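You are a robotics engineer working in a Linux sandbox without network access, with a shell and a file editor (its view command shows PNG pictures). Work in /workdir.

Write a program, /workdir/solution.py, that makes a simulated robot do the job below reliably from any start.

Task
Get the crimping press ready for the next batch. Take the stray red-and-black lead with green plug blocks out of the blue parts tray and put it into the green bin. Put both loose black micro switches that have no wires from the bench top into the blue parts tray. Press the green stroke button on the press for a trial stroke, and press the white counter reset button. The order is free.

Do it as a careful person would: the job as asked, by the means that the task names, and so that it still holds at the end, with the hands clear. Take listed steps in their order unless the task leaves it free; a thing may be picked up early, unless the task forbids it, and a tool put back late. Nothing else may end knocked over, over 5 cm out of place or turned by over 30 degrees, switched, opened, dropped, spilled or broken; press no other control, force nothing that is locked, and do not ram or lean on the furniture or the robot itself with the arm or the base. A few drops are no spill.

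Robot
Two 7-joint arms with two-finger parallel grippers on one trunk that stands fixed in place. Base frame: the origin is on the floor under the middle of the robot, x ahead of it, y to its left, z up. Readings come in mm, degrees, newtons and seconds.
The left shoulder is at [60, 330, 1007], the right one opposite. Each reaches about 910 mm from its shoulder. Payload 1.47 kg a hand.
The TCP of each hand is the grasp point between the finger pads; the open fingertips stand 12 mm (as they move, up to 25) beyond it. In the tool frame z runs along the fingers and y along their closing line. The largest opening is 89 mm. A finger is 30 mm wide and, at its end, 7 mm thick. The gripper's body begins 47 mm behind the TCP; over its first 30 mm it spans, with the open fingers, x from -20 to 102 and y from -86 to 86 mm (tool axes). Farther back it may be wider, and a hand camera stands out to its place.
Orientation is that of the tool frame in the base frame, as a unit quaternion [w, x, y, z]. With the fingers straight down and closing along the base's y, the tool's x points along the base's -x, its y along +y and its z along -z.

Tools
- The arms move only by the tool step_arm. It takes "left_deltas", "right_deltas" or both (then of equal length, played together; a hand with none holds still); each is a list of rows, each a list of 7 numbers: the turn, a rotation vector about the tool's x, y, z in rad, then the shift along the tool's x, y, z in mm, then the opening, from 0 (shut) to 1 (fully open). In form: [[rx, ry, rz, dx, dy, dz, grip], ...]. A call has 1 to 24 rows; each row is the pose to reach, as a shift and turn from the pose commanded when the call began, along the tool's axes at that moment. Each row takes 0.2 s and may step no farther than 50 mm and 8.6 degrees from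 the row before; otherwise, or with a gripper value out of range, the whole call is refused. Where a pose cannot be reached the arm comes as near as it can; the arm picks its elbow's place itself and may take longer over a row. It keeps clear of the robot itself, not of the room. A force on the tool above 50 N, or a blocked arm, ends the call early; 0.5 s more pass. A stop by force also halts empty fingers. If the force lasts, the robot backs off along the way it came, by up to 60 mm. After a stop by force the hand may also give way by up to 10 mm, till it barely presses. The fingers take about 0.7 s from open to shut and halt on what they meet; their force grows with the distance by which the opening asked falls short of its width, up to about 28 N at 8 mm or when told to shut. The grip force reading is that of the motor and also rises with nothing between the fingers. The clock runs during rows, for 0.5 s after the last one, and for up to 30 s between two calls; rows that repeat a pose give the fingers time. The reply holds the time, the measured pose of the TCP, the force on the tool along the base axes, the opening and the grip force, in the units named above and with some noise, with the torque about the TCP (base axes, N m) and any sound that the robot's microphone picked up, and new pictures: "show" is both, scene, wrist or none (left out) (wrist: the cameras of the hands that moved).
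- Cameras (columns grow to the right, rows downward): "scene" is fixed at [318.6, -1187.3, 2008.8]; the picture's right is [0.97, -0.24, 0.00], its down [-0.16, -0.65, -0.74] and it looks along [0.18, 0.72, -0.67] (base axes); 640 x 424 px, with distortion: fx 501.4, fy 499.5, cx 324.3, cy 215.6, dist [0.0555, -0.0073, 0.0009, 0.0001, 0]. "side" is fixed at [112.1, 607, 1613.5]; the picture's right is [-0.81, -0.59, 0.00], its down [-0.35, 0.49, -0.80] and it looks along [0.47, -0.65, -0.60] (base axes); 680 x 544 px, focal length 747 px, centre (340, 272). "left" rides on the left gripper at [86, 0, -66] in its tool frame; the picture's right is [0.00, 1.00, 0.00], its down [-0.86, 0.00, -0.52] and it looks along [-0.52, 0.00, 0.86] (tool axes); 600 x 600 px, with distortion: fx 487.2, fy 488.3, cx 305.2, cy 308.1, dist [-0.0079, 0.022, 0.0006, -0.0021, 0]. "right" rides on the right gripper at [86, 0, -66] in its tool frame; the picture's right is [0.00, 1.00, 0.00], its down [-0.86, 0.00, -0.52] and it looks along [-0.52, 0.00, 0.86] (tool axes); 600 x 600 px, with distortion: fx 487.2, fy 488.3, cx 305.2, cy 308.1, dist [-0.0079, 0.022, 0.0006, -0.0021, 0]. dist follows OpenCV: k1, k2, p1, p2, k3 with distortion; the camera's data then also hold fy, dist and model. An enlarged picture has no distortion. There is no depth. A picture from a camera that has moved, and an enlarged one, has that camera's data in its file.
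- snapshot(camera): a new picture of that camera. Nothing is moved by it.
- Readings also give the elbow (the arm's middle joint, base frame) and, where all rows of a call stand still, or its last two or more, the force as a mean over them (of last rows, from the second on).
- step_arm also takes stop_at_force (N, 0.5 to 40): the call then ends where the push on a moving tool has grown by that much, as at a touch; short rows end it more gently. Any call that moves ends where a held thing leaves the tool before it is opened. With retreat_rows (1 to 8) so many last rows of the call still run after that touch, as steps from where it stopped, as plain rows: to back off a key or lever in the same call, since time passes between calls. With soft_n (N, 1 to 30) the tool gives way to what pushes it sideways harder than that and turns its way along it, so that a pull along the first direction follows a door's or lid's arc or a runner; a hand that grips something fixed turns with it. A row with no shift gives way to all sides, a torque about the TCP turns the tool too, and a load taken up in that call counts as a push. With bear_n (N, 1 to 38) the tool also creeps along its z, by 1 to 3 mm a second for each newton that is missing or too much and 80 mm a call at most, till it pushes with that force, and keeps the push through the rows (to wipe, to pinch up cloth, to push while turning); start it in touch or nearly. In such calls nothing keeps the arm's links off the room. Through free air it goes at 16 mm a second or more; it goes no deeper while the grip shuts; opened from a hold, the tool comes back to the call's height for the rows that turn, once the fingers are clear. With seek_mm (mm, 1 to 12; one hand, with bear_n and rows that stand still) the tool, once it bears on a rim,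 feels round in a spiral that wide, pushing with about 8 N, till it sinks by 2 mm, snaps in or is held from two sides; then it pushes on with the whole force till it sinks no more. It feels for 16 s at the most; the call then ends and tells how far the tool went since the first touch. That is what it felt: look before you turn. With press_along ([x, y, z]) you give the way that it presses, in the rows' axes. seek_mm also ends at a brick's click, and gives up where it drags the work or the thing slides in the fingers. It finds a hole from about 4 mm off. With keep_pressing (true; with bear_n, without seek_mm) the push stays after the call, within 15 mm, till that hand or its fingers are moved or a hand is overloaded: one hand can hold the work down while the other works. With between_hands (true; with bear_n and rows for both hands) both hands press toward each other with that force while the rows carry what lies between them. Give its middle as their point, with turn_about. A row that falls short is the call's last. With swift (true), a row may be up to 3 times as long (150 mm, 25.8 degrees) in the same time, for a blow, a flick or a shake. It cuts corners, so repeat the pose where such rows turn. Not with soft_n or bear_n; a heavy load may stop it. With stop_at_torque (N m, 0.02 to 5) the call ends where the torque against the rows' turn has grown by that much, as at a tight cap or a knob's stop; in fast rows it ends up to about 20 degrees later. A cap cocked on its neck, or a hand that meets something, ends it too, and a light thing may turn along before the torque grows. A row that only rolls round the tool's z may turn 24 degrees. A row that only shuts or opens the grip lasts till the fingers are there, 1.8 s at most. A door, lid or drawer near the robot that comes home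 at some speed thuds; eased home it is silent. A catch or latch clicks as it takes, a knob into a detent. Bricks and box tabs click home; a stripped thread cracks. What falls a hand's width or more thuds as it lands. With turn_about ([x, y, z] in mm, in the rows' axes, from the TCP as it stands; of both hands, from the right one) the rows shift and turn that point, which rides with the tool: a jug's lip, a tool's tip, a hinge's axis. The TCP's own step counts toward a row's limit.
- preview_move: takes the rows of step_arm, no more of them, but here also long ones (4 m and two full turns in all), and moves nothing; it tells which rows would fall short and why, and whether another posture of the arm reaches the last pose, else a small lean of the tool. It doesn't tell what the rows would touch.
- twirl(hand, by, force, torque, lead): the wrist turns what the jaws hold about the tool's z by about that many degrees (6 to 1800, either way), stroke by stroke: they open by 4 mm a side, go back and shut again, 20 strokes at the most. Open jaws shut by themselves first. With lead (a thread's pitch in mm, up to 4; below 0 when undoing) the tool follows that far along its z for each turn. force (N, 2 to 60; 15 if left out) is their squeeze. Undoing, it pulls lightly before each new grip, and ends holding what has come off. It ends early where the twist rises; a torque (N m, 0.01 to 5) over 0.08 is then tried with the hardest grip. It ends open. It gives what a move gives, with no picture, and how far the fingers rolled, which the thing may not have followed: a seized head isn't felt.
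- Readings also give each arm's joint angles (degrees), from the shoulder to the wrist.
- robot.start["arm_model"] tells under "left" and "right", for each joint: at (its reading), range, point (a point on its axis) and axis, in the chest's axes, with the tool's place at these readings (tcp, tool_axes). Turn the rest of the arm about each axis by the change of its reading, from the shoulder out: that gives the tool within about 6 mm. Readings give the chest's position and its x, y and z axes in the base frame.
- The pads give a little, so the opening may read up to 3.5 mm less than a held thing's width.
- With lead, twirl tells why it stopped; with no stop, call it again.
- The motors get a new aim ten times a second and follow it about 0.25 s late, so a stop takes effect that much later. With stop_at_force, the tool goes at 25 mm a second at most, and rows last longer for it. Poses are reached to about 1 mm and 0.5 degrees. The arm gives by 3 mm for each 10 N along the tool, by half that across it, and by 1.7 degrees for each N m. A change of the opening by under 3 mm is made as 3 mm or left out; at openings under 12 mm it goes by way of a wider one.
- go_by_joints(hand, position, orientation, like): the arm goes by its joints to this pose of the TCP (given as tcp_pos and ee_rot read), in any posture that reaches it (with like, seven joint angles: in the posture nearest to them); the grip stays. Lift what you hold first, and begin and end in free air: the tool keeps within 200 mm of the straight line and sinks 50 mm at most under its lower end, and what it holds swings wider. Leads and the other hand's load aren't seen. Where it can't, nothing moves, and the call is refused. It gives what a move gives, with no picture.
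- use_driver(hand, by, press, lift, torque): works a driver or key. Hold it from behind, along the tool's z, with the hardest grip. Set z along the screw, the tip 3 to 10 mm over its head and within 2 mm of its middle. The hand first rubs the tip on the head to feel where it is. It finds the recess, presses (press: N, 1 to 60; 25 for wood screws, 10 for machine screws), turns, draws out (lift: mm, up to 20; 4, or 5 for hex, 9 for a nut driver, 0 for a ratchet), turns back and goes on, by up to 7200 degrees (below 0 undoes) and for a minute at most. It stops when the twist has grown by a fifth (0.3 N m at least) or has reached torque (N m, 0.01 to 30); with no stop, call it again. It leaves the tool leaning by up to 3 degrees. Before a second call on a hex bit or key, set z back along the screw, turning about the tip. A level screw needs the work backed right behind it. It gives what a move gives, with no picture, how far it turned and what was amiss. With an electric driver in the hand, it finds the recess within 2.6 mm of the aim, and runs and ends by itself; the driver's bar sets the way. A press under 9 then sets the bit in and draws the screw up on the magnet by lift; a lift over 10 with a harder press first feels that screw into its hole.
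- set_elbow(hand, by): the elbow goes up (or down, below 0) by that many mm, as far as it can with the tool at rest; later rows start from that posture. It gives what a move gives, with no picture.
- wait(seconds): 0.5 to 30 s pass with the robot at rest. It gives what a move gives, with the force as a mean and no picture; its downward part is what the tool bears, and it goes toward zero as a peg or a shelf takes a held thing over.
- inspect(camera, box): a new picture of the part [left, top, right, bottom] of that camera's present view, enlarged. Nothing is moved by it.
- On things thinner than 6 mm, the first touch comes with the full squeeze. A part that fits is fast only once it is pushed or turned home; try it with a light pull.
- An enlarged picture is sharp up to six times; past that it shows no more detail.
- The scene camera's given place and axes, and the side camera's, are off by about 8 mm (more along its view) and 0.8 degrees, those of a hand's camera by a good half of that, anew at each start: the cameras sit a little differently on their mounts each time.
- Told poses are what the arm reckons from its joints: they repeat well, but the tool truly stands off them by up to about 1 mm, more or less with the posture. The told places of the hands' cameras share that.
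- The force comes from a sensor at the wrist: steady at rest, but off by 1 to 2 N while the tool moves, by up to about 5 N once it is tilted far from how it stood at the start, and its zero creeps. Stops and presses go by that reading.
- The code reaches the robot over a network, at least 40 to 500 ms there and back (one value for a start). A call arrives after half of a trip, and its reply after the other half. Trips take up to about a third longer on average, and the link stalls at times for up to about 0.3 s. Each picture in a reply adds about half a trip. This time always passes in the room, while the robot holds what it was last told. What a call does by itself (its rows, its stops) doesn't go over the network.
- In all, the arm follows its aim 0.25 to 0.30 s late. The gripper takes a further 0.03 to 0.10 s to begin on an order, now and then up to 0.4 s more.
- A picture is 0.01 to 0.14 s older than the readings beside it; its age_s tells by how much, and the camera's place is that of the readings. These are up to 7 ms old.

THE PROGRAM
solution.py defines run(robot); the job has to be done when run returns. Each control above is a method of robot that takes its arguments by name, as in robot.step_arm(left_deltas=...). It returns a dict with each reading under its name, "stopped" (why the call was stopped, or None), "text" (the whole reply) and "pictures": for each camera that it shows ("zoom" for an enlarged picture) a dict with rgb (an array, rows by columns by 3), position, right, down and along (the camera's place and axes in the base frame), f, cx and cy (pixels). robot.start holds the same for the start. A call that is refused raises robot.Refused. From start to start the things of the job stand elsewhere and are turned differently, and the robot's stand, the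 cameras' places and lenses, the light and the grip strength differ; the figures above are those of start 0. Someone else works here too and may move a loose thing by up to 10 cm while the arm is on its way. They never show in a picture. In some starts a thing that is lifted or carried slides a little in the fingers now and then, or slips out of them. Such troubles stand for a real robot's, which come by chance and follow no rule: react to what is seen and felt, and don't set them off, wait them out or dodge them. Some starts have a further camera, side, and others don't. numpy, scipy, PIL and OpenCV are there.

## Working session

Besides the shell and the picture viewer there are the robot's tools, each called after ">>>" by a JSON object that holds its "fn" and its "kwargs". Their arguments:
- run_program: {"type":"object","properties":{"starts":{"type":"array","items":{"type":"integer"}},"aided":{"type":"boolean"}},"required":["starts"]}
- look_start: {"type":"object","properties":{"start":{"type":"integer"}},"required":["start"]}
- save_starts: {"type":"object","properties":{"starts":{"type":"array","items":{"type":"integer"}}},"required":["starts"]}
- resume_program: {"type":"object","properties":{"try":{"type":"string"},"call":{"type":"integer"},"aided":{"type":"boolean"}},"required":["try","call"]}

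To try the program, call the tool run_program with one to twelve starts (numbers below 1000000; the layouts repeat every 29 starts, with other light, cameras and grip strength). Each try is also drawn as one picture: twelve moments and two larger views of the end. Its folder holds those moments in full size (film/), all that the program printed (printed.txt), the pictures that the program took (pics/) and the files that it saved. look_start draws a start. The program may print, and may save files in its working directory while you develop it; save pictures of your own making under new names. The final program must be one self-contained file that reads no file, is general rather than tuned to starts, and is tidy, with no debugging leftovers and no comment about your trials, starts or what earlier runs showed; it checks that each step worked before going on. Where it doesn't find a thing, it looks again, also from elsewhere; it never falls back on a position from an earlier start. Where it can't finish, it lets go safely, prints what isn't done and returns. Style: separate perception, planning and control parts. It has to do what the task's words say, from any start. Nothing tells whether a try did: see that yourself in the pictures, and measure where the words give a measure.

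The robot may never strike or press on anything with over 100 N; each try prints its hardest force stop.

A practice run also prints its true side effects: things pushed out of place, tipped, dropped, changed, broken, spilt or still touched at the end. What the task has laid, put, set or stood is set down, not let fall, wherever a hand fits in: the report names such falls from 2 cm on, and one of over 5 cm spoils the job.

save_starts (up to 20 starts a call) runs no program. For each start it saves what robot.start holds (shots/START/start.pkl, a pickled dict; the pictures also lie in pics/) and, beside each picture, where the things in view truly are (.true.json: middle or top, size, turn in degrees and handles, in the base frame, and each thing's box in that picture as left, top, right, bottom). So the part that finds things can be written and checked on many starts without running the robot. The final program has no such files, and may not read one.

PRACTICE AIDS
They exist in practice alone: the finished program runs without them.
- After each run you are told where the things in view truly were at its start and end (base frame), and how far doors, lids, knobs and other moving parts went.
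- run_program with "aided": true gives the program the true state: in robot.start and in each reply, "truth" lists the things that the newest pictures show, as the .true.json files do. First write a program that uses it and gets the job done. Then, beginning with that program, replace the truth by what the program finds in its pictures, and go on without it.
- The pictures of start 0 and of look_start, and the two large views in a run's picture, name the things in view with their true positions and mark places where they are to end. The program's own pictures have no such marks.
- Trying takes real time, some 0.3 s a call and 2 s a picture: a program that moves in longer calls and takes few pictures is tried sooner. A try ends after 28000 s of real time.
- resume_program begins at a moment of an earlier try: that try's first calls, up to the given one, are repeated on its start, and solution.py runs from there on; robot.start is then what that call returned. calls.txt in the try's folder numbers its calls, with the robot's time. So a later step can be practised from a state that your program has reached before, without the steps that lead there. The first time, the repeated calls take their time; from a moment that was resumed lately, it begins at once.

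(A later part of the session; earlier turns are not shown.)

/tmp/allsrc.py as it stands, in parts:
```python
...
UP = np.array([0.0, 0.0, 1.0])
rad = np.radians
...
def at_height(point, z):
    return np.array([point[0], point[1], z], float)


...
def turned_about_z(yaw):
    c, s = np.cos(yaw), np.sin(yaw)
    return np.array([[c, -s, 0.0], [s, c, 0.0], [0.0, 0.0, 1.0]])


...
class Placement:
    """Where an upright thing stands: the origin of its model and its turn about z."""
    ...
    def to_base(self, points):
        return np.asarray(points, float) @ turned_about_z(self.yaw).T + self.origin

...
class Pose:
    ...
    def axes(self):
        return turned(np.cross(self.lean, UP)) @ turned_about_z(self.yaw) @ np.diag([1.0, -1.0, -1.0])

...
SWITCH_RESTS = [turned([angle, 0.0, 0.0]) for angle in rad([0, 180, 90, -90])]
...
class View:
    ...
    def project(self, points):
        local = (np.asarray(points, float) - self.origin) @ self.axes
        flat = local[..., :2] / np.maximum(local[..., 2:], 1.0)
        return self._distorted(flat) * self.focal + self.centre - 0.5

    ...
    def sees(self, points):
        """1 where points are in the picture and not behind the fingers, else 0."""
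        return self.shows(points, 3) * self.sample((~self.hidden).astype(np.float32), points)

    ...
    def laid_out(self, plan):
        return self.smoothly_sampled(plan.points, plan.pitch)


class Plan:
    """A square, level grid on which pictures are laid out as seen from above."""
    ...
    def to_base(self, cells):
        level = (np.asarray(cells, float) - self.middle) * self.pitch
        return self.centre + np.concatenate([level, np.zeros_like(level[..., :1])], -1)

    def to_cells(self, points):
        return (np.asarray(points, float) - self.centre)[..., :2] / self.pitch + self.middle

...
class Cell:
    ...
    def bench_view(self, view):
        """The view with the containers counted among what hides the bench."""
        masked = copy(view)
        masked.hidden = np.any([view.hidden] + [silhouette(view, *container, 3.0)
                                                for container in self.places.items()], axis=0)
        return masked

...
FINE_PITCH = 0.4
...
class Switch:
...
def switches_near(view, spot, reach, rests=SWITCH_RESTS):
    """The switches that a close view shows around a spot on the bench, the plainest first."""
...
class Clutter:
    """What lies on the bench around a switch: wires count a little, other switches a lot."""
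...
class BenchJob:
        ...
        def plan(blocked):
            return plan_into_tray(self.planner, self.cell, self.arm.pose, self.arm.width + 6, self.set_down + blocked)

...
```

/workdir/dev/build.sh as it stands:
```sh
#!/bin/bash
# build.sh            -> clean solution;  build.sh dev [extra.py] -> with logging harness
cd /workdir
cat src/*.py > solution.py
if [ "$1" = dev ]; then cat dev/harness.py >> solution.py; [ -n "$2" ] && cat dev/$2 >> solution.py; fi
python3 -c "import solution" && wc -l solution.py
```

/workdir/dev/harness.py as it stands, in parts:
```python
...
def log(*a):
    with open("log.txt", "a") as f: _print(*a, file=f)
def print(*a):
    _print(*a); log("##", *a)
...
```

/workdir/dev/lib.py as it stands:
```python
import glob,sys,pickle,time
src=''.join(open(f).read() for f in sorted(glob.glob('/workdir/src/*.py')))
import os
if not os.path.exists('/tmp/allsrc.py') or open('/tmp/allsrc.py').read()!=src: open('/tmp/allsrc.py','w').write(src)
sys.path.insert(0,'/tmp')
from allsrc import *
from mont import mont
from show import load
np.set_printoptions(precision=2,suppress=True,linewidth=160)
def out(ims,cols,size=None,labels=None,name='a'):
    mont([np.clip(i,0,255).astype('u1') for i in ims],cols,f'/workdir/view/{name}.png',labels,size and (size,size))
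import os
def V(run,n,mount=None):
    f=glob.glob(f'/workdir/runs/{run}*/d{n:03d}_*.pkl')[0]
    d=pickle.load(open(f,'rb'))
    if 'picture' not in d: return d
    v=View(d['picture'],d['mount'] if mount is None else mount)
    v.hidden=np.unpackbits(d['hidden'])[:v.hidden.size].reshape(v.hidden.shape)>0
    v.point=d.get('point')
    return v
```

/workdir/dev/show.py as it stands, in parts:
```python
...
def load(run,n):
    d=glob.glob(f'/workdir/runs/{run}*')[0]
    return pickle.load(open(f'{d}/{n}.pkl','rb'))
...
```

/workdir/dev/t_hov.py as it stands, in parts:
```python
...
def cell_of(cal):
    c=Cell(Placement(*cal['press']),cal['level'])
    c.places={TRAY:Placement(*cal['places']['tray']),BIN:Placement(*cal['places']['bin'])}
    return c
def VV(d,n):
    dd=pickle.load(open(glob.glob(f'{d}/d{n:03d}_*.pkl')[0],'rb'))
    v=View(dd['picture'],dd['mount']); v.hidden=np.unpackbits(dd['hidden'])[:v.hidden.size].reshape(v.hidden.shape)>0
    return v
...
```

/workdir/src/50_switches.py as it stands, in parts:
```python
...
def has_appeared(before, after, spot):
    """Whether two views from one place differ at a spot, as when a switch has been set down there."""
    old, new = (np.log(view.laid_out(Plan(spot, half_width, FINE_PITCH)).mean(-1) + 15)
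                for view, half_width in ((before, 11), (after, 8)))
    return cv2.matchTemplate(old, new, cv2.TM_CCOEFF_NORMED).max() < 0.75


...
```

>>> {"fn": "run_program", "kwargs": {"starts": [200,202,174,175,179,182,190,194]}}

```text
start 200: the program ran to its end; ended at 343 s after 163 calls; force stops 0; side effects: none; picture: runs/020_start200/film.png
truly, at the start (base frame, mm): ferrite of the front lead middle [775.0, -120.0, 822.0], turned -64.0 degrees; parts bin middle [534.0, -540.0, 812.0], turned -178.0 degrees; spare micro switch middle [511.0, -357.0, 753.0], turned 71.0 degrees; parts tray middle [804.0, -89.0, 790.0], turned -78.0 degrees; spare micro switch middle [485.0, -254.0, 753.0], turned -148.0 degrees; stroke button middle [660.0, 148.0, 1128.0], slid to -0.0 (shut 0.0, open 4.0); counter reset button middle [660.0, 198.0, 1128.0], slid to -0.0 (shut 0.0, open 4.0); terminal reel middle [619.0, 250.0, 1500.0], turned to 0.0 degrees (shut -190.0, open 360.0); press power switch middle [656.0, 249.0, 1128.0], turned to 90.0 degrees (shut 0.0, open 90.0)
truly, at the end (base frame, mm): ferrite of the front lead middle [533.0, -528.0, 761.0], turned -100.0 degrees; parts bin middle [534.0, -540.0, 812.0], turned -178.0 degrees; spare micro switch middle [749.0, -133.0, 818.0], turned 70.0 degrees; parts tray middle [804.0, -89.0, 790.0], turned -78.0 degrees; spare micro switch middle [764.0, -181.0, 818.0], turned -148.0 degrees; stroke button middle [660.0, 148.0, 1128.0], slid to -0.0 (shut 0.0, open 4.0); counter reset button middle [660.0, 198.0, 1128.0], slid to -0.0 (shut 0.0, open 4.0); press power switch middle [656.0, 249.0, 1128.0], turned to 90.0 degrees (shut 0.0, open 90.0)
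truly, parts that move: stroke button slides from 0 (shut) to 4 (open) mm: -0 at the start, -0 to 4 on the way, -0 at the end; counter reset button slides from 0 (shut) to 4 (open) mm: -0 at the start, -0 to 4 on the way, -0 at the end; terminal reel turns from -190 (shut) to 360 (open) degrees: 0 at the start, 0 to 0 on the way, 0 at the end; press power switch turns from 0 (shut) to 90 (open) degrees: 90 at the start, 90 to 90 on the way, 90 at the end; press ram slides from 0 (shut) to 30 (open) mm: 0 at the start, 0 to 0 on the way, 0 at the end; sixteenth switch lever turns from 0 (shut) to 16 (open) degrees: -0 at the start, -0 to -0 on the way, -0 at the end; spent carrier strip turns from -25 (shut) to 40 (open) degrees: -23.7 at the start, -23.7 to -23.7 on the way, -23.7 at the end; ninth switch lever turns from 0 (shut) to 16 (open) degrees: -0 at the start, -0 to -0 on the way, -0 at the end
The press is ready.

start 202: the program ran to its end; ended at 352 s after 163 calls; force stops 0; side effects: none; picture: runs/020_start202/film.png
truly, at the start (base frame, mm): ferrite of the front lead middle [730.0, -65.0, 822.0], turned -73.0 degrees; parts bin middle [516.0, -427.0, 812.0], turned 27.0 degrees; spare micro switch middle [424.0, -247.0, 753.0], turned -11.0 degrees; parts tray middle [755.0, -39.0, 790.0], turned -78.0 degrees; spare micro switch middle [481.0, -205.0, 753.0], turned -137.0 degrees; stroke button middle [610.0, 198.0, 1128.0], slid to -0.0 (shut 0.0, open 4.0); counter reset button middle [610.0, 248.0, 1128.0], slid to -0.0 (shut 0.0, open 4.0); terminal reel middle [569.0, 300.0, 1500.0], turned to 0.0 degrees (shut -190.0, open 360.0); press power switch middle [606.0, 299.0, 1128.0], turned to 90.0 degrees (shut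 0.0, open 90.0)
truly, at the end (base frame, mm): ferrite of the front lead middle [516.0, -433.0, 761.0], turned 106.0 degrees; parts bin middle [516.0, -427.0, 813.0], turned 27.0 degrees; spare micro switch middle [701.0, -79.0, 818.0], turned -12.0 degrees; parts tray middle [755.0, -39.0, 790.0], turned -78.0 degrees; spare micro switch middle [715.0, -133.0, 818.0], turned -136.0 degrees; stroke button middle [610.0, 198.0, 1128.0], slid to -0.0 (shut 0.0, open 4.0); counter reset button middle [610.0, 248.0, 1128.0], slid to -0.0 (shut 0.0, open 4.0); press power switch middle [606.0, 299.0, 1128.0], turned to 90.0 degrees (shut 0.0, open 90.0); plug block middle [434.0, -370.0, 761.0], turned 127.0 degrees; plug block middle [454.0, -377.0, 758.0], turned 153.0 degrees; black wire middle [477.0, -400.0, 758.0]; red wire middle [490.0, -398.0, 758.0]; terminal reel middle [569.0, 300.0, 1500.0], turned to 0.0 degrees (shut -190.0, open 360.0)
truly, parts that move: stroke button slides from 0 (shut) to 4 (open) mm: -0 at the start, -0 to 4 on the way, -0 at the end; counter reset button slides from 0 (shut) to 4 (open) mm: -0 at the start, -0 to 4 on the way, -0 at the end; terminal reel turns from -190 (shut) to 360 (open) degrees: 0 at the start, 0 to 0 on the way, 0 at the end; press power switch turns from 0 (shut) to 90 (open) degrees: 90 at the start, 90 to 90 on the way, 90 at the end; press ram slides from 0 (shut) to 30 (open) mm: 0 at the start, 0 to 0 on the way, 0 at the end; sixteenth switch lever turns from 0 (shut) to 16 (open) degrees: -0 at the start, -0 to -0 on the way, -0 at the end; spent carrier strip turns from -25 (shut) to 40 (open) degrees: -23.7 at the start, -23.7 to -23.7 on the way, -23.7 at the end; ninth switch lever turns from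 0 (shut) to 16 (open) degrees: -0 at the start, -0 to -0 on the way, -0 at the end
The press is ready.

start 174: the program ran to its end; ended at 358 s after 157 calls; force stops 0; side effects: none; picture: runs/020_start174/film.png
truly, at the start (base frame, mm): ferrite of the front lead middle [722.0, -72.0, 822.0], turned -73.0 degrees; parts bin middle [544.0, -489.0, 812.0], turned -53.0 degrees; spare micro switch middle [479.0, -303.0, 753.0], turned -162.0 degrees; parts tray middle [755.0, -39.0, 790.0], turned -78.0 degrees; spare micro switch middle [677.0, -305.0, 753.0], turned -12.0 degrees; stroke button middle [610.0, 198.0, 1128.0], slid to -0.0 (shut 0.0, open 4.0); counter reset button middle [610.0, 248.0, 1128.0], slid to -0.0 (shut 0.0, open 4.0); press power switch middle [606.0, 299.0, 1128.0], turned to 90.0 degrees (shut 0.0, open 90.0); terminal reel middle [569.0, 300.0, 1500.0], turned to 0.0 degrees (shut -190.0, open 360.0); press ram middle [619.0, 237.0, 944.0], slid to 0.0 (shut 0.0, open 30.0)
truly, at the end (base frame, mm): ferrite of the front lead middle [548.0, -489.0, 761.0], turned -154.0 degrees; parts bin middle [544.0, -489.0, 812.0], turned -53.0 degrees; spare micro switch middle [703.0, -78.0, 818.0], turned -162.0 degrees; parts tray middle [755.0, -39.0, 790.0], turned -78.0 degrees; spare micro switch middle [731.0, -123.0, 818.0], turned -12.0 degrees; stroke button middle [610.0, 198.0, 1128.0], slid to -0.0 (shut 0.0, open 4.0); counter reset button middle [610.0, 248.0, 1128.0], slid to -0.0 (shut 0.0, open 4.0); press power switch middle [606.0, 299.0, 1128.0], turned to 90.0 degrees (shut 0.0, open 90.0); terminal reel middle [569.0, 300.0, 1500.0], turned to 0.0 degrees (shut -190.0, open 360.0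)
truly, parts that move: stroke button slides from 0 (shut) to 4 (open) mm: -0 at the start, -0 to 4 on the way, -0 at the end; counter reset button slides from 0 (shut) to 4 (open) mm: -0 at the start, -0 to 4 on the way, -0 at the end; press power switch turns from 0 (shut) to 90 (open) degrees: 90 at the start, 90 to 90 on the way, 90 at the end; terminal reel turns from -190 (shut) to 360 (open) degrees: 0 at the start, 0 to 0 on the way, 0 at the end; press ram slides from 0 (shut) to 30 (open) mm: 0 at the start, 0 to 0 on the way, 0 at the end; sixteenth switch lever turns from 0 (shut) to 16 (open) degrees: -0 at the start, -0 to -0 on the way, -0 at the end; spent carrier strip turns from -25 (shut) to 40 (open) degrees: -23.7 at the start, -23.7 to -23.7 on the way, -23.7 at the end; ninth switch lever turns from 0 (shut) to 16 (open) degrees: -0 at the start, -0 to -0 on the way, -0 at the end
The press is ready.

start 175: the program ran to its end; ended at 380 s after 156 calls; force stops 0; side effects: none; picture: runs/020_start175/film.png
truly, at the start (base frame, mm): ferrite of the front lead middle [721.0, -19.0, 822.0], turned -71.0 degrees; parts bin middle [528.0, -431.0, 812.0], turned -10.0 degrees; spare micro switch middle [528.0, -50.0, 753.0], turned 50.0 degrees; parts tray middle [755.0, 11.0, 790.0], turned -78.0 degrees; spare micro switch middle [529.0, -223.0, 753.0], turned -105.0 degrees; stroke button middle [610.0, 248.0, 1128.0], slid to -0.0 (shut 0.0, open 4.0); counter reset button middle [610.0, 298.0, 1128.0], slid to -0.0 (shut 0.0, open 4.0); press power switch middle [606.0, 349.0, 1128.0], turned to 90.0 degrees (shut 0.0, open 90.0); terminal reel middle [569.0, 350.0, 1500.0], turned to 0.0 degrees (shut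 -190.0, open 360.0); press ram middle [619.0, 287.0, 944.0], slid to 0.0 (shut 0.0, open 30.0)
truly, at the end (base frame, mm): ferrite of the front lead middle [531.0, -431.0, 761.0], turned -112.0 degrees; parts bin middle [528.0, -431.0, 812.0], turned -10.0 degrees; spare micro switch middle [727.0, -28.0, 818.0], turned 50.0 degrees; parts tray middle [755.0, 11.0, 790.0], turned -78.0 degrees; spare micro switch middle [714.0, -82.0, 818.0], turned -105.0 degrees; stroke button middle [610.0, 248.0, 1128.0], slid to -0.0 (shut 0.0, open 4.0); counter reset button middle [610.0, 298.0, 1128.0], slid to -0.0 (shut 0.0, open 4.0); press power switch middle [606.0, 349.0, 1128.0], turned to 90.0 degrees (shut 0.0, open 90.0); terminal reel middle [569.0, 350.0, 1500.0], turned to 0.0 degrees (shut -190.0, open 360.0); press ram middle [619.0, 287.0, 944.0], slid to 0.0 (shut 0.0, open 30.0)
truly, parts that move: stroke button slides from 0 (shut) to 4 (open) mm: -0 at the start, -0 to 4 on the way, -0 at the end; counter reset button slides from 0 (shut) to 4 (open) mm: -0 at the start, -0 to 4 on the way, -0 at the end; press power switch turns from 0 (shut) to 90 (open) degrees: 90 at the start, 90 to 90 on the way, 90 at the end; terminal reel turns from -190 (shut) to 360 (open) degrees: 0 at the start, 0 to 0 on the way, 0 at the end; press ram slides from 0 (shut) to 30 (open) mm: 0 at the start, 0 to 0 on the way, 0 at the end; sixteenth switch lever turns from 0 (shut) to 16 (open) degrees: -0 at the start, -0 to -0 on the way, -0 at the end; spent carrier strip turns from -25 (shut) to 40 (open) degrees: -23.7 at the start, -23.7 to -23.7 on the way, -23.7 at the end; ninth switch lever turns from 0 (shut) to 16 (open) degrees: -0 at the start, -0 to -0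 on the way, -0 at the end
The press is ready.

start 179: the program ran to its end; ended at 532 s after 237 calls; force stops 0; side effects: none; picture: runs/020_start179/film.png
truly, at the start (base frame, mm): ferrite of the front lead middle [719.0, 132.0, 822.0], turned -66.0 degrees; parts bin middle [536.0, -391.0, 812.0], turned -29.0 degrees; spare micro switch middle [450.0, 175.0, 753.0], turned 90.0 degrees; parts tray middle [754.0, 161.0, 790.0], turned -78.0 degrees; spare micro switch middle [537.0, -194.0, 753.0], turned 135.0 degrees; stroke button middle [610.0, 398.0, 1128.0], slid to -0.0 (shut 0.0, open 4.0); counter reset button middle [610.0, 448.0, 1128.0], slid to -0.0 (shut 0.0, open 4.0); press power switch middle [606.0, 499.0, 1128.0], turned to 90.0 degrees (shut 0.0, open 90.0); terminal reel middle [569.0, 500.0, 1500.0], turned to 0.0 degrees (shut -190.0, open 360.0)
truly, at the end (base frame, mm): ferrite of the front lead middle [538.0, -388.0, 761.0], turned -124.0 degrees; parts bin middle [536.0, -391.0, 812.0], turned -29.0 degrees; spare micro switch middle [735.0, 129.0, 818.0], turned 60.0 degrees; parts tray middle [754.0, 161.0, 790.0], turned -78.0 degrees; spare micro switch middle [747.0, 43.0, 818.0], turned 137.0 degrees; stroke button middle [610.0, 398.0, 1128.0], slid to -0.0 (shut 0.0, open 4.0); counter reset button middle [610.0, 448.0, 1128.0], slid to -0.0 (shut 0.0, open 4.0); press power switch middle [606.0, 499.0, 1128.0], turned to 90.0 degrees (shut 0.0, open 90.0); terminal reel middle [569.0, 500.0, 1500.0], turned to 0.0 degrees (shut -190.0, open 360.0); press ram middle [619.0, 437.0, 944.0], slid to 0.0 (shut 0.0, open 30.0); red wire middle [528.0, -430.0, 758.0]
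truly, parts that move: stroke button slides from 0 (shut) to 4 (open) mm: -0 at the start, -0 to 4 on the way, -0 at the end; counter reset button slides from 0 (shut) to 4 (open) mm: -0 at the start, -0 to 4 on the way, -0 at the end; press power switch turns from 0 (shut) to 90 (open) degrees: 90 at the start, 90 to 90 on the way, 90 at the end; terminal reel turns from -190 (shut) to 360 (open) degrees: 0 at the start, 0 to 0 on the way, 0 at the end; press ram slides from 0 (shut) to 30 (open) mm: 0 at the start, 0 to 0 on the way, 0 at the end; sixteenth switch lever turns from 0 (shut) to 16 (open) degrees: -0 at the start, -0 to -0 on the way, -0 at the end; ninth switch lever turns from 0 (shut) to 16 (open) degrees: -0 at the start, -0 to -0 on the way, -0 at the end; spent carrier strip turns from -25 (shut) to 40 (open) degrees: -23.7 at the start, -23.7 to -23.7 on the way, -23.7 at the end
switch: the grasp missed
The press is ready.

start 182: the program ran to its end; ended at 367 s after 167 calls; force stops 0; side effects: none; picture: runs/020_start182/film.png
truly, at the start (base frame, mm): ferrite of the front lead middle [678.0, -14.0, 822.0], turned -72.0 degrees; parts bin middle [452.0, -551.0, 812.0], turned -59.0 degrees; spare micro switch middle [425.0, -103.0, 753.0], turned -26.0 degrees; parts tray middle [704.0, 10.0, 790.0], turned -78.0 degrees; spare micro switch middle [433.0, 3.0, 760.0], turned -101.0 degrees; stroke button middle [560.0, 248.0, 1128.0], slid to -0.0 (shut 0.0, open 4.0); counter reset button middle [560.0, 298.0, 1128.0], slid to -0.0 (shut 0.0, open 4.0); press power switch middle [556.0, 349.0, 1128.0], turned to 90.0 degrees (shut 0.0, open 90.0); terminal reel middle [519.0, 350.0, 1500.0], turned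 to 0.0 degrees (shut -190.0, open 360.0)
truly, at the end (base frame, mm): ferrite of the front lead middle [456.0, -552.0, 761.0], turned -161.0 degrees; parts bin middle [452.0, -551.0, 812.0], turned -59.0 degrees; spare micro switch middle [684.0, -51.0, 818.0], turned -26.0 degrees; parts tray middle [704.0, 10.0, 790.0], turned -78.0 degrees; spare micro switch middle [675.0, 5.0, 825.0], turned -100.0 degrees; stroke button middle [560.0, 248.0, 1128.0], slid to -0.0 (shut 0.0, open 4.0); counter reset button middle [560.0, 298.0, 1128.0], slid to -0.0 (shut 0.0, open 4.0); press power switch middle [556.0, 349.0, 1128.0], turned to 90.0 degrees (shut 0.0, open 90.0); terminal reel middle [519.0, 350.0, 1500.0], turned to 0.0 degrees (shut -190.0, open 360.0); press ram middle [569.0, 287.0, 944.0], slid to 0.0 (shut 0.0, open 30.0)
truly, parts that move: stroke button slides from 0 (shut) to 4 (open) mm: -0 at the start, -0 to 4 on the way, -0 at the end; counter reset button slides from 0 (shut) to 4 (open) mm: -0 at the start, -0 to 4 on the way, -0 at the end; press power switch turns from 0 (shut) to 90 (open) degrees: 90 at the start, 90 to 90 on the way, 90 at the end; terminal reel turns from -190 (shut) to 360 (open) degrees: 0 at the start, 0 to 0 on the way, 0 at the end; press ram slides from 0 (shut) to 30 (open) mm: 0 at the start, 0 to 0 on the way, 0 at the end; spent carrier strip turns from -25 (shut) to 40 (open) degrees: -23.7 at the start, -23.7 to -23.7 on the way, -23.7 at the end; ninth switch lever turns from 0 (shut) to 16 (open) degrees: -0 at the start, -0 to -0 on the way, -0 at the end; seventh switch lever turns from 0 (shut) to 16 (open) degrees: -0 at the start, -0 to -0 on the way, -0 at the end
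The press is ready.

start 190: the program ran to its end; ended at 388 s after 192 calls; force stops 0; side effects: none; picture: runs/020_start190/film.png
truly, at the start (base frame, mm): ferrite of the front lead middle [723.0, 131.0, 822.0], turned -70.0 degrees; parts bin middle [525.0, -363.0, 812.0], turned -172.0 degrees; spare micro switch middle [484.0, -204.0, 753.0], turned 65.0 degrees; parts tray middle [755.0, 161.0, 790.0], turned -78.0 degrees; spare micro switch middle [429.0, -31.0, 753.0], turned -97.0 degrees; stroke button middle [610.0, 398.0, 1128.0], slid to -0.0 (shut 0.0, open 4.0); counter reset button middle [610.0, 448.0, 1128.0], slid to -0.0 (shut 0.0, open 4.0); press power switch middle [606.0, 499.0, 1128.0], turned to 90.0 degrees (shut 0.0, open 90.0); terminal reel middle [569.0, 500.0, 1500.0], turned to 0.0 degrees (shut -190.0, open 360.0)
truly, at the end (base frame, mm): ferrite of the front lead middle [525.0, -367.0, 761.0], turned 86.0 degrees; parts bin middle [525.0, -363.0, 812.0], turned -172.0 degrees; spare micro switch middle [737.0, 132.0, 818.0], turned 63.0 degrees; parts tray middle [755.0, 161.0, 790.0], turned -78.0 degrees; spare micro switch middle [714.0, 66.0, 818.0], turned -96.0 degrees; stroke button middle [610.0, 398.0, 1128.0], slid to -0.0 (shut 0.0, open 4.0); counter reset button middle [610.0, 448.0, 1128.0], slid to -0.0 (shut 0.0, open 4.0); press power switch middle [606.0, 499.0, 1128.0], turned to 90.0 degrees (shut 0.0, open 90.0); terminal reel middle [569.0, 500.0, 1500.0], turned to 0.0 degrees (shut -190.0, open 360.0); plug block middle [469.0, -281.0, 761.0], turned 107.0 degrees; plug block middle [485.0, -294.0, 758.0], turned 134.0 degrees; black wire middle [499.0, -323.0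, 758.0]; press ram middle [619.0, 437.0, 944.0], slid to 0.0 (shut 0.0, open 30.0)
truly, parts that move: stroke button slides from 0 (shut) to 4 (open) mm: -0 at the start, -0 to 4 on the way, -0 at the end; counter reset button slides from 0 (shut) to 4 (open) mm: -0 at the start, -0 to 4 on the way, -0 at the end; press power switch turns from 0 (shut) to 90 (open) degrees: 90 at the start, 90 to 90 on the way, 90 at the end; terminal reel turns from -190 (shut) to 360 (open) degrees: 0 at the start, 0 to 0 on the way, 0 at the end; press ram slides from 0 (shut) to 30 (open) mm: 0 at the start, 0 to 0 on the way, 0 at the end; sixteenth switch lever turns from 0 (shut) to 16 (open) degrees: -0 at the start, -0 to -0 on the way, -0 at the end; ninth switch lever turns from 0 (shut) to 16 (open) degrees: -0 at the start, -0 to -0 on the way, -0 at the end; spent carrier strip turns from -25 (shut) to 40 (open) degrees: -23.7 at the start, -23.7 to -23.7 on the way, -23.7 at the end
The press is ready.

start 194: the program ran to its end; ended at 326 s after 162 calls; force stops 0; side effects: none; picture: runs/020_start194/film.png
truly, at the start (base frame, mm): ferrite of the front lead middle [735.0, -56.0, 822.0], turned -76.0 degrees; parts bin middle [504.0, -624.0, 812.0], turned -91.0 degrees; spare micro switch middle [432.0, -66.0, 753.0], turned 84.0 degrees; parts tray middle [755.0, -39.0, 790.0], turned -79.0 degrees; spare micro switch middle [612.0, -318.0, 753.0], turned 8.0 degrees; stroke button middle [610.0, 198.0, 1128.0], slid to -0.0 (shut 0.0, open 4.0); counter reset button middle [610.0, 248.0, 1128.0], slid to -0.0 (shut 0.0, open 4.0); terminal reel middle [569.0, 300.0, 1500.0], turned to 0.0 degrees (shut -190.0, open 360.0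); press power switch middle [606.0, 299.0, 1128.0], turned to 90.0 degrees (shut 0.0, open 90.0)
truly, at the end (base frame, mm): ferrite of the front lead middle [515.0, -628.0, 761.0], turned 168.0 degrees; parts bin middle [504.0, -624.0, 812.0], turned -91.0 degrees; spare micro switch middle [697.0, -54.0, 818.0], turned 84.0 degrees; parts tray middle [755.0, -39.0, 790.0], turned -79.0 degrees; spare micro switch middle [740.0, -127.0, 818.0], turned 8.0 degrees; stroke button middle [610.0, 198.0, 1128.0], slid to -0.0 (shut 0.0, open 4.0); counter reset button middle [610.0, 248.0, 1128.0], slid to -0.0 (shut 0.0, open 4.0); press power switch middle [606.0, 299.0, 1128.0], turned to 90.0 degrees (shut 0.0, open 90.0); terminal reel middle [569.0, 300.0, 1500.0], turned to 0.0 degrees (shut -190.0, open 360.0)
truly, parts that move: stroke button slides from 0 (shut) to 4 (open) mm: -0 at the start, -0 to 4 on the way, -0 at the end; counter reset button slides from 0 (shut) to 4 (open) mm: -0 at the start, -0 to 4 on the way, -0 at the end; terminal reel turns from -190 (shut) to 360 (open) degrees: 0 at the start, 0 to 0 on the way, 0 at the end; press power switch turns from 0 (shut) to 90 (open) degrees: 90 at the start, 90 to 90 on the way, 90 at the end; press ram slides from 0 (shut) to 30 (open) mm: 0 at the start, 0 to 0 on the way, 0 at the end; sixteenth switch lever turns from 0 (shut) to 16 (open) degrees: -0 at the start, -0 to -0 on the way, -0 at the end; spent carrier strip turns from -25 (shut) to 40 (open) degrees: -23.7 at the start, -23.7 to -23.7 on the way, -23.7 at the end; ninth switch lever turns from 0 (shut) to 16 (open) degrees: -0 at the start, -0 to -0 on the way, -0 at the end
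The press is ready.
```

```bash
cd /workdir; mkdir -p backup/020 && cp src/*.py backup/020/; n=$(grep -n "grasp missed" runs/020_start179/log.txt | head -1 | cut -d: -f1); sed -n "$((n-16)),$((n+2))p" runs/020_start179/log.txt | cut -c1-200; echo ...; grep -n "plan_switch_grasp\|switch_again" runs/020_start179/log.txt | cut -c1-160
```

```text
> switches_near 1.4s [[450.7 177.1 754.2] y90 up[0. 0. 1.] s0.68 w0.00]1
  r t364 n22 [ 485.7  160.4 1006.7] y4 l6 m0.7 [49 37  3 59 -7 82 49] F [ 0.6  0.3 -0.1] w88.8 e [ 200 -163 1210]  
  r t366 n5 [ 503.9  149.6 1006. ] y-28 l9 m0.5 [52 37 -3 59 -7 81 78] F [0.4 0.2 0. ] w88.8 e [ 196 -159 1209]  
  look 38
  zoom 39 [450.7 177.1 751. ]
> switches_near 0.8s [[451.1 177.5 754.2] y90 up[0. 0. 1.] s0.73 w0.03]1
> switches_near 1.2s [[451.1 177.5 754.2] y90 up[0. 0. 1.] s0.73 w0.03]1
> plan_switch_grasp 0.9s [451.1 177.5 775.6] y90 lean[0. 0.] o32.3 w20.3
  r t372 n3 [ 504.4  149.4 1006. ] y-28 l9 m0.5 [52 37 -3 59 -7 82 78] F [0.9 0.4 0. ] w31.4 e [ 196 -158 1209]  
  r t377 n19 [450.8 176.5 835.7] y90 l0 m1.1 [ 38  43  20  80 -16  60 -29] F [ 0.6  0.  -0.1] w31.8 e [ 234 -171 1189]  
  look 40
> switch_again 0.0s [450.3 177.5 754.2] y90 up[0. 0. 1.] s0.65 w1.00
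  r t379 n3 [450.1 177.6 793.9] y90 l0 m0.4 [ 38  46  19  81 -16  56 -28] F [0.5 0.  0.4] w31.4 e [ 242 -164 1174]  
  r t382 n24 [450.6 177.5 781.6] y90 l0 m16.4 [ 38  47  19  82 -17  54 -28] F [ 0.6 -0.2  1.3] w31.8 e [ 244 -162 1169]  STOP
  r t384 n3 [450.1 177.5 782.5] y90 l0 m0.5 [ 38  47  19  82 -17  54 -28] F [0.6 0.2 0.1] w31.4 e [ 244 -162 1170]  
  r t387 n7 [449.6 178.  782.7] y90 l0 m0.7 [ 39  47  19  82 -17  54 -28] F [0.6 0.4 0.1] w0.0 e [ 243 -162 1170]  
## switch: the grasp missed
  r t388 n3 [449.6 178.  782.7] y90 l0 m0.0 [ 39  47  19  82 -17  54 -28] F [0.7 0.4 0.1] w5.9 e [ 243 -162 1170]  
  r t390 n2 [449.8 177.3 807.8] y90 l0 m0.7 [ 38  45  20  82 -16  57 -29] F [0.6 0.1 0. ] w5.9 e [ 239 -167 1181]  
...
164:> plan_switch_grasp 0.8s [ 534.3 -190.8  777.6] y316 lean[ 5.8 -5.6] o32.3 w20.3
170:> switch_again 0.0s [ 536.7 -193.1  754.2] y136 up[0. 0. 1.] s0.67 w1.00
205:> plan_switch_grasp 0.9s [451.1 177.5 775.6] y90 lean[0. 0.] o32.3 w20.3
209:> switch_again 0.0s [450.3 177.5 754.2] y90 up[0. 0. 1.] s0.65 w1.00
257:> plan_switch_grasp 0.7s [449.3 172.4 775.3] y435 lean[0. 0.] o35.2 w23.2
263:> switch_again 0.1s [450.5 177.5 754.2] y90 up[0. 0. 1.] s0.63 w1.00
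```

```bash
cd /workdir/dev && cat > t_app.py <<'E'
from t_hov import *
def score(before,after,spot):
    old,new=(np.log(v.laid_out(Plan(spot,h,FINE_PITCH)).mean(-1)+15) for v,h in ((before,11),(after,8)))
    return cv2.matchTemplate(old,new,cv2.TM_CCOEFF_NORMED).max()
ims=[];labs=[]
for d in sorted(sum([glob.glob(f'/workdir/runs/{r}*') for r in sys.argv[1:]],[])):
    looks=[]
    for l in open(d+'/log.txt'):
        if l.startswith('  look'): looks.append(int(l.split()[1]))
        if l.startswith('> appeared_at'):
            spot=np.array(eval(l[14:])); b,a=VV(d,looks[-2]),VV(d,looks[-1])
            right=a.axes[:,0]; fw=np.cross(UP,right)
            ctl=[score(b,a,spot+s) for s in (fw*32,fw*32+right*25,fw*32-right*25,fw*8+right*35,fw*8-right*35)]
            print(d[-3:],f'{score(b,a,spot):.2f}',np.round(ctl,2),'seen',b.sees(Plan(spot,8,2).points).mean().round(2),a.sees(Plan(spot,8,2).points).mean().round(2))
            for v in (b,a):
                c=v.project(spot).astype(int); im=v.rgb.copy(); cv2.polylines(im,[v.project(spot+np.array([[8,8,0],[8,-8,0],[-8,-8,0],[-8,8,0]])).astype('i4')],True,(255,255,0))
                ims.append(im[c[1]-90:c[1]+90,c[0]-90:c[0]+90]);labs.append(d[-3:])
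out(ims[:32],8,200,labs[:32])
E
python3 t_app.py 020
```

```text
174 0.17 [0.83 0.99 0.95 0.98 0.85] seen 0.9 1.0
174 0.23 [0.98 0.98 0.98 0.98 0.99] seen 1.0 1.0
175 0.17 [0.98 0.96 0.98 0.97 0.98] seen 1.0 1.0
175 0.20 [0.96 0.97 0.98 0.96 0.98] seen 0.96 1.0
179 0.33 [0.99 0.98 0.97 0.98 0.92] seen 0.98 1.0
179 0.17 [0.93 0.94 0.97 0.96 0.96] seen 0.71 1.0
182 0.39 [0.93 0.95 0.96 0.98 0.9 ] seen 1.0 1.0
182 0.50 [0.98 0.97 0.98 0.95 0.97] seen 0.79 0.85
190 0.31 [0.96 0.97 0.96 0.99 0.97] seen 0.91 0.96
190 -0.19 [0.92 0.91 0.97 0.92 0.97] seen 0.77 0.98
194 0.42 [0.93 0.97 0.95 0.99 0.97] seen 1.0 1.0
194 0.38 [0.98 0.98 0.98 0.98 0.97] seen 1.0 1.0
200 0.26 [0.95 0.95 0.98 0.92 0.98] seen 1.0 1.0
200 0.33 [0.72 0.97 0.97 0.99 0.99] seen 0.95 1.0
202 0.57 [0.9  0.93 0.98 0.98 0.98] seen 1.0 1.0
202 0.20 [0.95 0.99 0.99 0.94 0.97] seen 1.0 1.0
```

View /workdir/view/a.png

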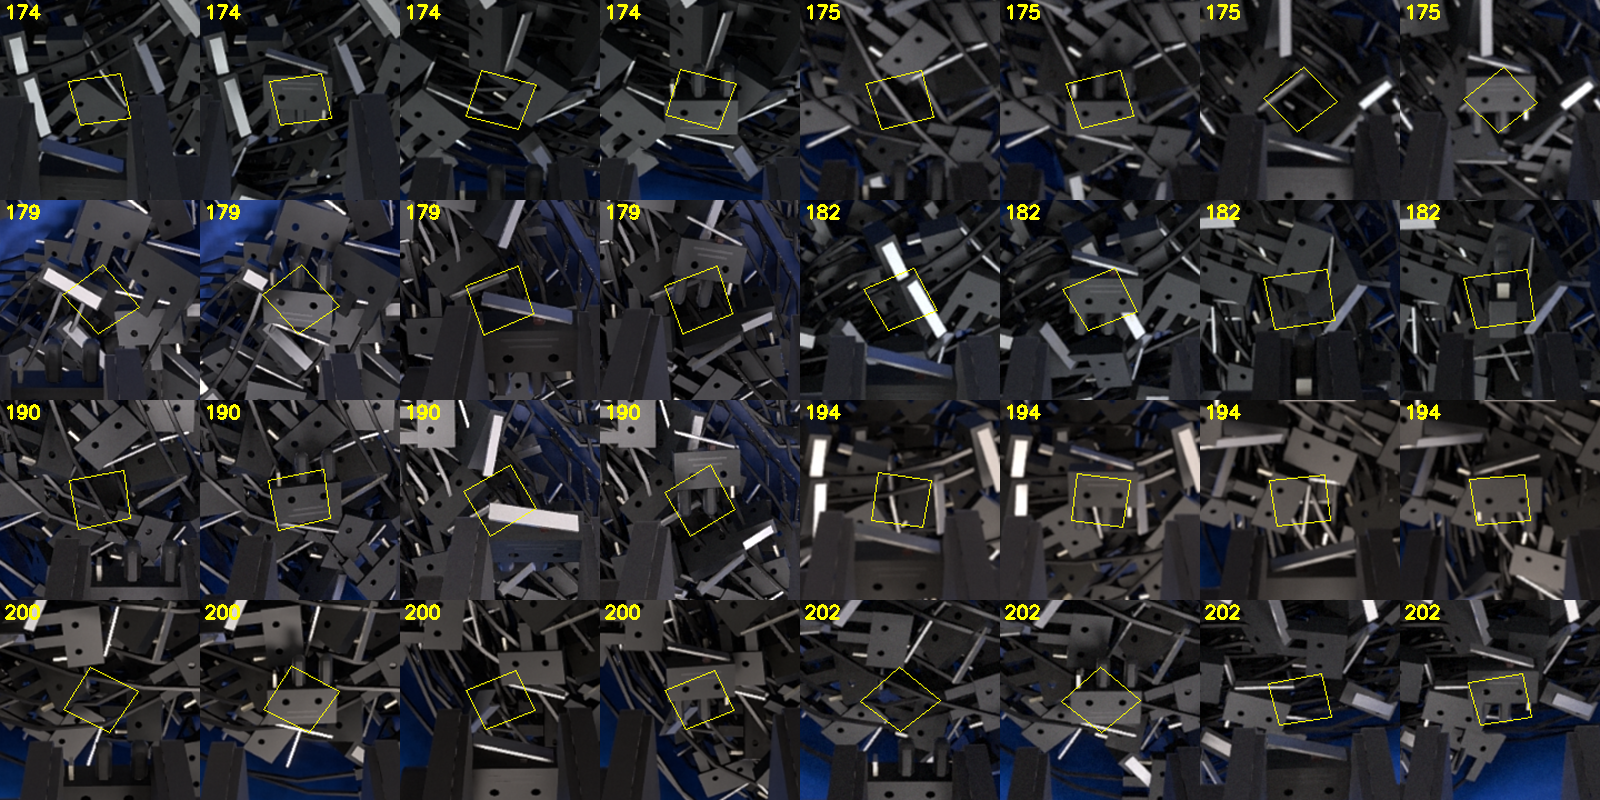

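```bash
cd /workdir/dev && cat > t_179.py <<'E'
from t_hov2 import *
d='/workdir/runs/020_start179'
cal=pickle.load(open(sorted(glob.glob(d+'/d*_cal.pkl'))[0],'rb')); level=cal['level']
z=cell_of(cal).bench_view(VV(d,39)); h=VV(d,40)
sw=Switch(np.array([451.1,177.5,754.2]),turned_about_z(rad(90)),0.7)
cl=Clutter(z,sw,level); plan=cl.plan
print([ (s.centre.round(),round(s.likeness,2)) for s in switches_near(z,at_height(sw.centre,level),38,SWITCH_RESTS[:2])])
ims=[z.laid_out(plan),h.laid_out(plan),np.dstack([cl.solid*255,cl.wires*255,0*cl.wires])]
ims=[np.ascontiguousarray(np.clip(i*(1.8 if k<2 else 1),0,255).astype('u1')) for k,i in enumerate(ims)]
for im in ims:
    for (p,y,o,col) in (([450.3,177.5,754],90,32.3,(255,255,0)),([450.5-1.8,172.4,754],75,35.2,(0,255,255))):
        for s in (1,-1):
            q=Placement(np.array(p),rad(y)).to_base([[a,s*b,0] for a,b in ((-16.5,o/2),(16.5,o/2),(16.5,o/2+7),(-16.5,o/2+7))])
            cv2.polylines(im,[plan.to_cells(q).round().astype('i4')],True,col)
out(ims,3,550)
E
python3 t_179.py; grep -n "STOP" ../runs/020_start179/log.txt | cut -c1-120 | tail -8
```

```text
[(array([451., 178., 754.]), 0.74)]
117:  r t213 n24 [698.8  72.7 843.9] y113 l12 m9.7 [ 39  61 -14  48  11  60 -83] F [0.6 0.2 0.3] w26.3 e [ 287 -163 1103
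120:  r t219 n10 [698.9  72.5 842.9] y113 l12 m5.0 [ 39  61 -14  48  11  60 -83] F [0.1 0.3 0.7] w17.8 e [ 287 -163 1102
136:  r t252 n24 [ 536.  -392.8  783.1] y56 l6 m13.6 [ 20  21 -29 128  28  34 -86] F [0.4 0.2 0.1] w16.6 e [ 207 -303 12
172:  r t316 n24 [ 534.1 -191.8  777.1] y-44 l8 m8.8 [ 34  21 -16 127  -2  29  65] F [0.7 0.1 0.2] w31.8 e [ 195 -256 12
185:  r t339 n24 [739.8  40.5 845.2] y-44 l16 m10.6 [32 62 -8 46  8 56 70] F [0.7 0.5 0.7] w20.4 e [ 305 -186 1097]  STO
211:  r t382 n24 [450.6 177.5 781.6] y90 l0 m16.4 [ 38  47  19  82 -17  54 -28] F [ 0.6 -0.2  1.3] w31.8 e [ 244 -162 11
266:  r t492 n24 [449.7 172.8 776.6] y75 l0 m11.7 [ 35  48  23  83 -21  53 -11] F [0.1 0.  0.6] w35.5 e [ 252 -170 1169]
281:  r t518 n23 [719.7 117.  847. ] y75 l24 m9.8 [ 25  62  19  51 -22  45 -32] F [0.3 0.5 0.4] w20.7 e [ 309 -195 1099]
```

View /workdir/view/a.png

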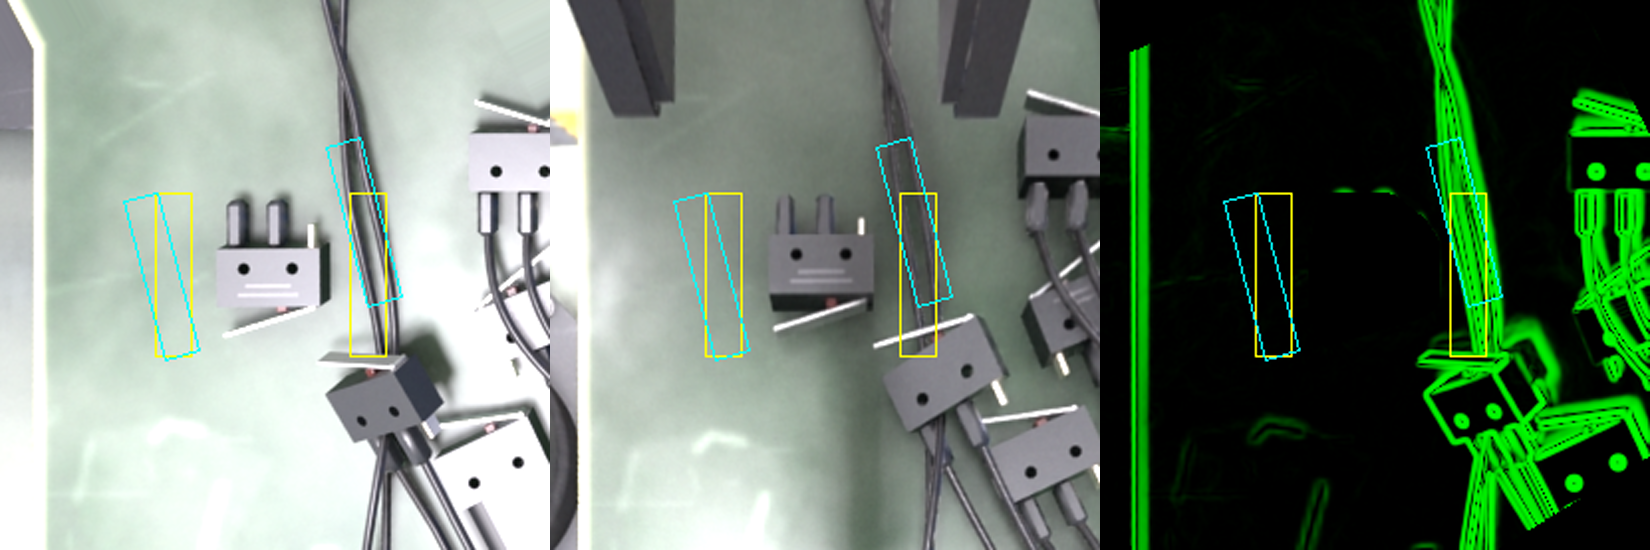

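```bash
cd /workdir && sed -i 's/cv2.TM_CCOEFF_NORMED).max() < 0.75\n//' src/50_switches.py && python3 - <<'E'
f='src/50_switches.py'; s=open(f).read()
a='return cv2.matchTemplate(old, new, cv2.TM_CCOEFF_NORMED).max() < 0.75'; assert s.count(a)==1
open(f,'w').write(s.replace(a,a.replace('0.75','0.8')))
E
dev/build.sh && awk 'length>120{print "long line", FNR}' solution.py; python3 - <<'E'
import ast,re,collections
src=open('/workdir/solution.py').read(); t=ast.parse(src)
words=collections.Counter(re.findall(r'[A-Za-z_]\w*',src))
defs=[n.name for n in ast.walk(t) if isinstance(n,(ast.FunctionDef,ast.ClassDef))]
defs+=[x.id for n in t.body if isinstance(n,ast.Assign) for tt in n.targets for x in ast.walk(tt) if isinstance(x,ast.Name)]
defs+=[a.asname or a.name for n in t.body if isinstance(n,(ast.Import,ast.ImportFrom)) for a in n.names]
print('unused:',[d for d in defs if words[d]<2 and not d.startswith('__')])
for fn in ast.walk(t):
    if isinstance(fn,ast.FunctionDef):
        st={x.id for x in ast.walk(fn) if isinstance(x,ast.Name) and isinstance(x.ctx,ast.Store)}|{a.arg for a in fn.args.args}
        ld={x.id for x in ast.walk(fn) if isinstance(x,ast.Name) and isinstance(x.ctx,ast.Load)}
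        u=st-ld-{'_','self'}
        if u: print('unused local',fn.name,u)
print(re.findall(r'.*(?:open\(|pickle|truth|debug|TODO|imwrite|trial run|start \d).*',src))
E
grep -n "print(" solution.py; sed -n '/^class BenchJob/,/# ---- the lead/p' solution.py | sed -n '68,190p'
```

```text
1869 solution.py
unused: ['run']
[]
1681:                print(f"{name}: {setback}")
1725:            print("The lead has come to lie in the bin.")
1818:                print("A switch left the hand over the tray and was not found on the bench: it is taken to be in.")
1854:            print(f"Not done: {name} ({reason})")
1869:        print("The press is ready.")
        for x, y, yaw, tilt in self.SURVEY:
            with suppress(Setback):
                views.append(self._look_at(self.cell.bench.to_base([x, y, 0.0]), rad(yaw) + turn, rad(tilt), 490))
        if not self.calibrated:
            self.arm.mount, details = calibrate([view.picture for view in views], -UP)
            level = bench_level(details, self.cell.level)
            self.calibrated, self.cell.level = level is not None, level or self.cell.level
            views = [view.remounted(self.arm.mount) for view in views]
        for model in (TRAY, BIN):
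            placement = find_container(views, model, self.cell.level)
            if placement is None:
                raise Setback("the tray or the bin was not found")
            self.cell.places[model] = placement
        self.views, self.spots = views, None

    def _find_again(self, model):
        """Look past the load at a container, from one side after another. How far it has moved."""
        known = self.cell.places[model]
        middle = known.to_base([0.0, 0.0, model.height / 2])
        roll = self.arm.reach.roll(self.arm.pose)
        for side in sorted(rad([100, 30, -30, -100]), key=lambda side: abs(side - roll)):
            yaw = self.arm.reach.bearing(middle) + side
            view = self._look_at(middle - 45 * heading(yaw), yaw, rad(20), 470)
            placement = find_container([view], model, self.cell.level)
            if placement is not None:
                self.cell.places[model] = placement
                return np.linalg.norm(placement.origin - known.origin)
        raise Setback("the tray or the bin was not found")

    # ---- picking up and setting down

    def _hover(self, grasp):
        if grasp is None:
            raise Setback("there is no room for a grasp")
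        self.arm.set_opening(grasp.opening)
        self._go(grasp.pose.backed(HOVER))
        return self.arm.look()

    def _latest(self, sighting, again, place):
        """The sighting from over a thing. Without one the thing has been moved, unless it was
        missed there before and then found again: in that case the earlier sighting stands."""
        if again is None and all(np.linalg.norm(place - other) > 10 for other in self.missed):
            self.missed.append(place)
            raise Setback("it has moved")
        return again or sighting

    def _take(self, grasp, points, rise):
        """Feel down to the support, come up by `rise`, shut the fingers on the thing with these points, and lift."""
        arm = self.arm
        if not arm.move(grasp.pose.backed(18.0), stride=15.0, tolerance=0.8):
            raise Setback("the way down was blocked")
        arm.touch(grasp.pose.backed(-14.0), rise)
        if abs(grasp.pose.axes[2, 1]) > 0.14:        # one finger is lower: closer together, they get deeper
            arm.set_opening(grasp.width + 2.0)
            arm.touch(arm.pose.backed(-6.0), 0.0, stride=0.6)
        arm.grip(grasp.width)
        if arm.is_empty or arm.width > grasp.width + 4:
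            raise Setback("the grasp missed")
        self.load = Load((points - grasp.pose.position) @ grasp.pose.axes, arm.pose)
        snagged = arm.feel(arm.pose.backed(14.0), force=5.0)
        self._check_load()
        if snagged or not arm.move(grasp.pose.backed(HOVER), stride=15.0):
            self._check_load()
            raise Snag("it does not come free")

    def _release(self, above):
        self.arm.set_opening(self.arm.width + 6.0)
        self.load = None
        self.arm.feel(self.arm.pose.backed(10.0), force=6.0)
        self.arm.move(above, stride=20.0)

    def _put(self, model, plan, height):
        """Carry the load over a container, make sure that it still stands there, and set the load down.
        `plan` gives the pose for that, and is told where the way down has been blocked.
        Returns the load's new place, and the view from over it that was taken before."""
        arm, blocked, confirmed = self.arm, [], False
        for _ in range(4):
            pose = plan(blocked)
            if pose is None:
                raise Setback("there is no room to set it down")
            above = pose.shifted(height * UP)
            self._go(above)
            view = arm.look()
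            if confirmed or is_still_there(view, model, self.cell.places[model]):
                arm.move(above, tolerance=0.8)
                if not arm.feel(pose.shifted(16 * UP), force=6.0, stride=5.0):
                    arm.touch(pose.shifted(-12 * UP), 0.0)
                self._check_load()
                if arm.pose.position[2] < pose.position[2] + 14:
                    place = arm.pose.position + arm.pose.axes @ self.load.points.mean(0)
                    self._release(above)
                    return place, view
                blocked.append(pose.position)
                arm.move(above, stride=20.0)
            confirmed = self._find_again(model) < model.play
        raise Setback("the way into the container was blocked")

    def _is_over_tray(self, margin):
        return TRAY.holds(self.cell.places[TRAY], self.arm.pose.position, margin)

    def _lower_load(self):
        """Over the heap in the tray, straight down. From elsewhere back to where it was taken, if there is a way."""
        arm, source = self.arm, self.load.taken_at
        with suppress(Setback):
            if arm.miss(source) > HOVER + 10 and not self._is_over_tray(HEAP_MARGIN):
                self._travel(source.backed(HOVER))
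        below = replace(arm.pose, position=at_height(arm.pose.position, self.cell.level))
        if not arm.is_empty:
            arm.touch(source.backed(-14.0) if arm.miss(source) <= HOVER + 10 else below, 0.0, stride=3.0)

    def _back_off(self):
        """Set down whatever is held, and lift the hand clear."""
        arm = self.arm
        if self.load:
            self._lower_load()
        if arm.opening == 0.0:
            arm.set_opening(arm.width + 6.0)
        self.load = None
        if arm.pose.position[2] < self.cell.level + BIN.height + 70:
            arm.move(arm.pose.backed(25.0), stride=15.0)
            top = at_height(arm.pose.position, self.cell.level + BIN.height + 90)
            arm.move(self.planner.within_reach(replace(arm.pose, position=top)), stride=20.0)
```

```bash
cd /workdir && mkdir -p backup/021 && cp src/*.py solution.py backup/021/ && md5sum solution.py
```

```text
1b996207e1688c8b4f4b397f2d28ab9a  solution.py
```

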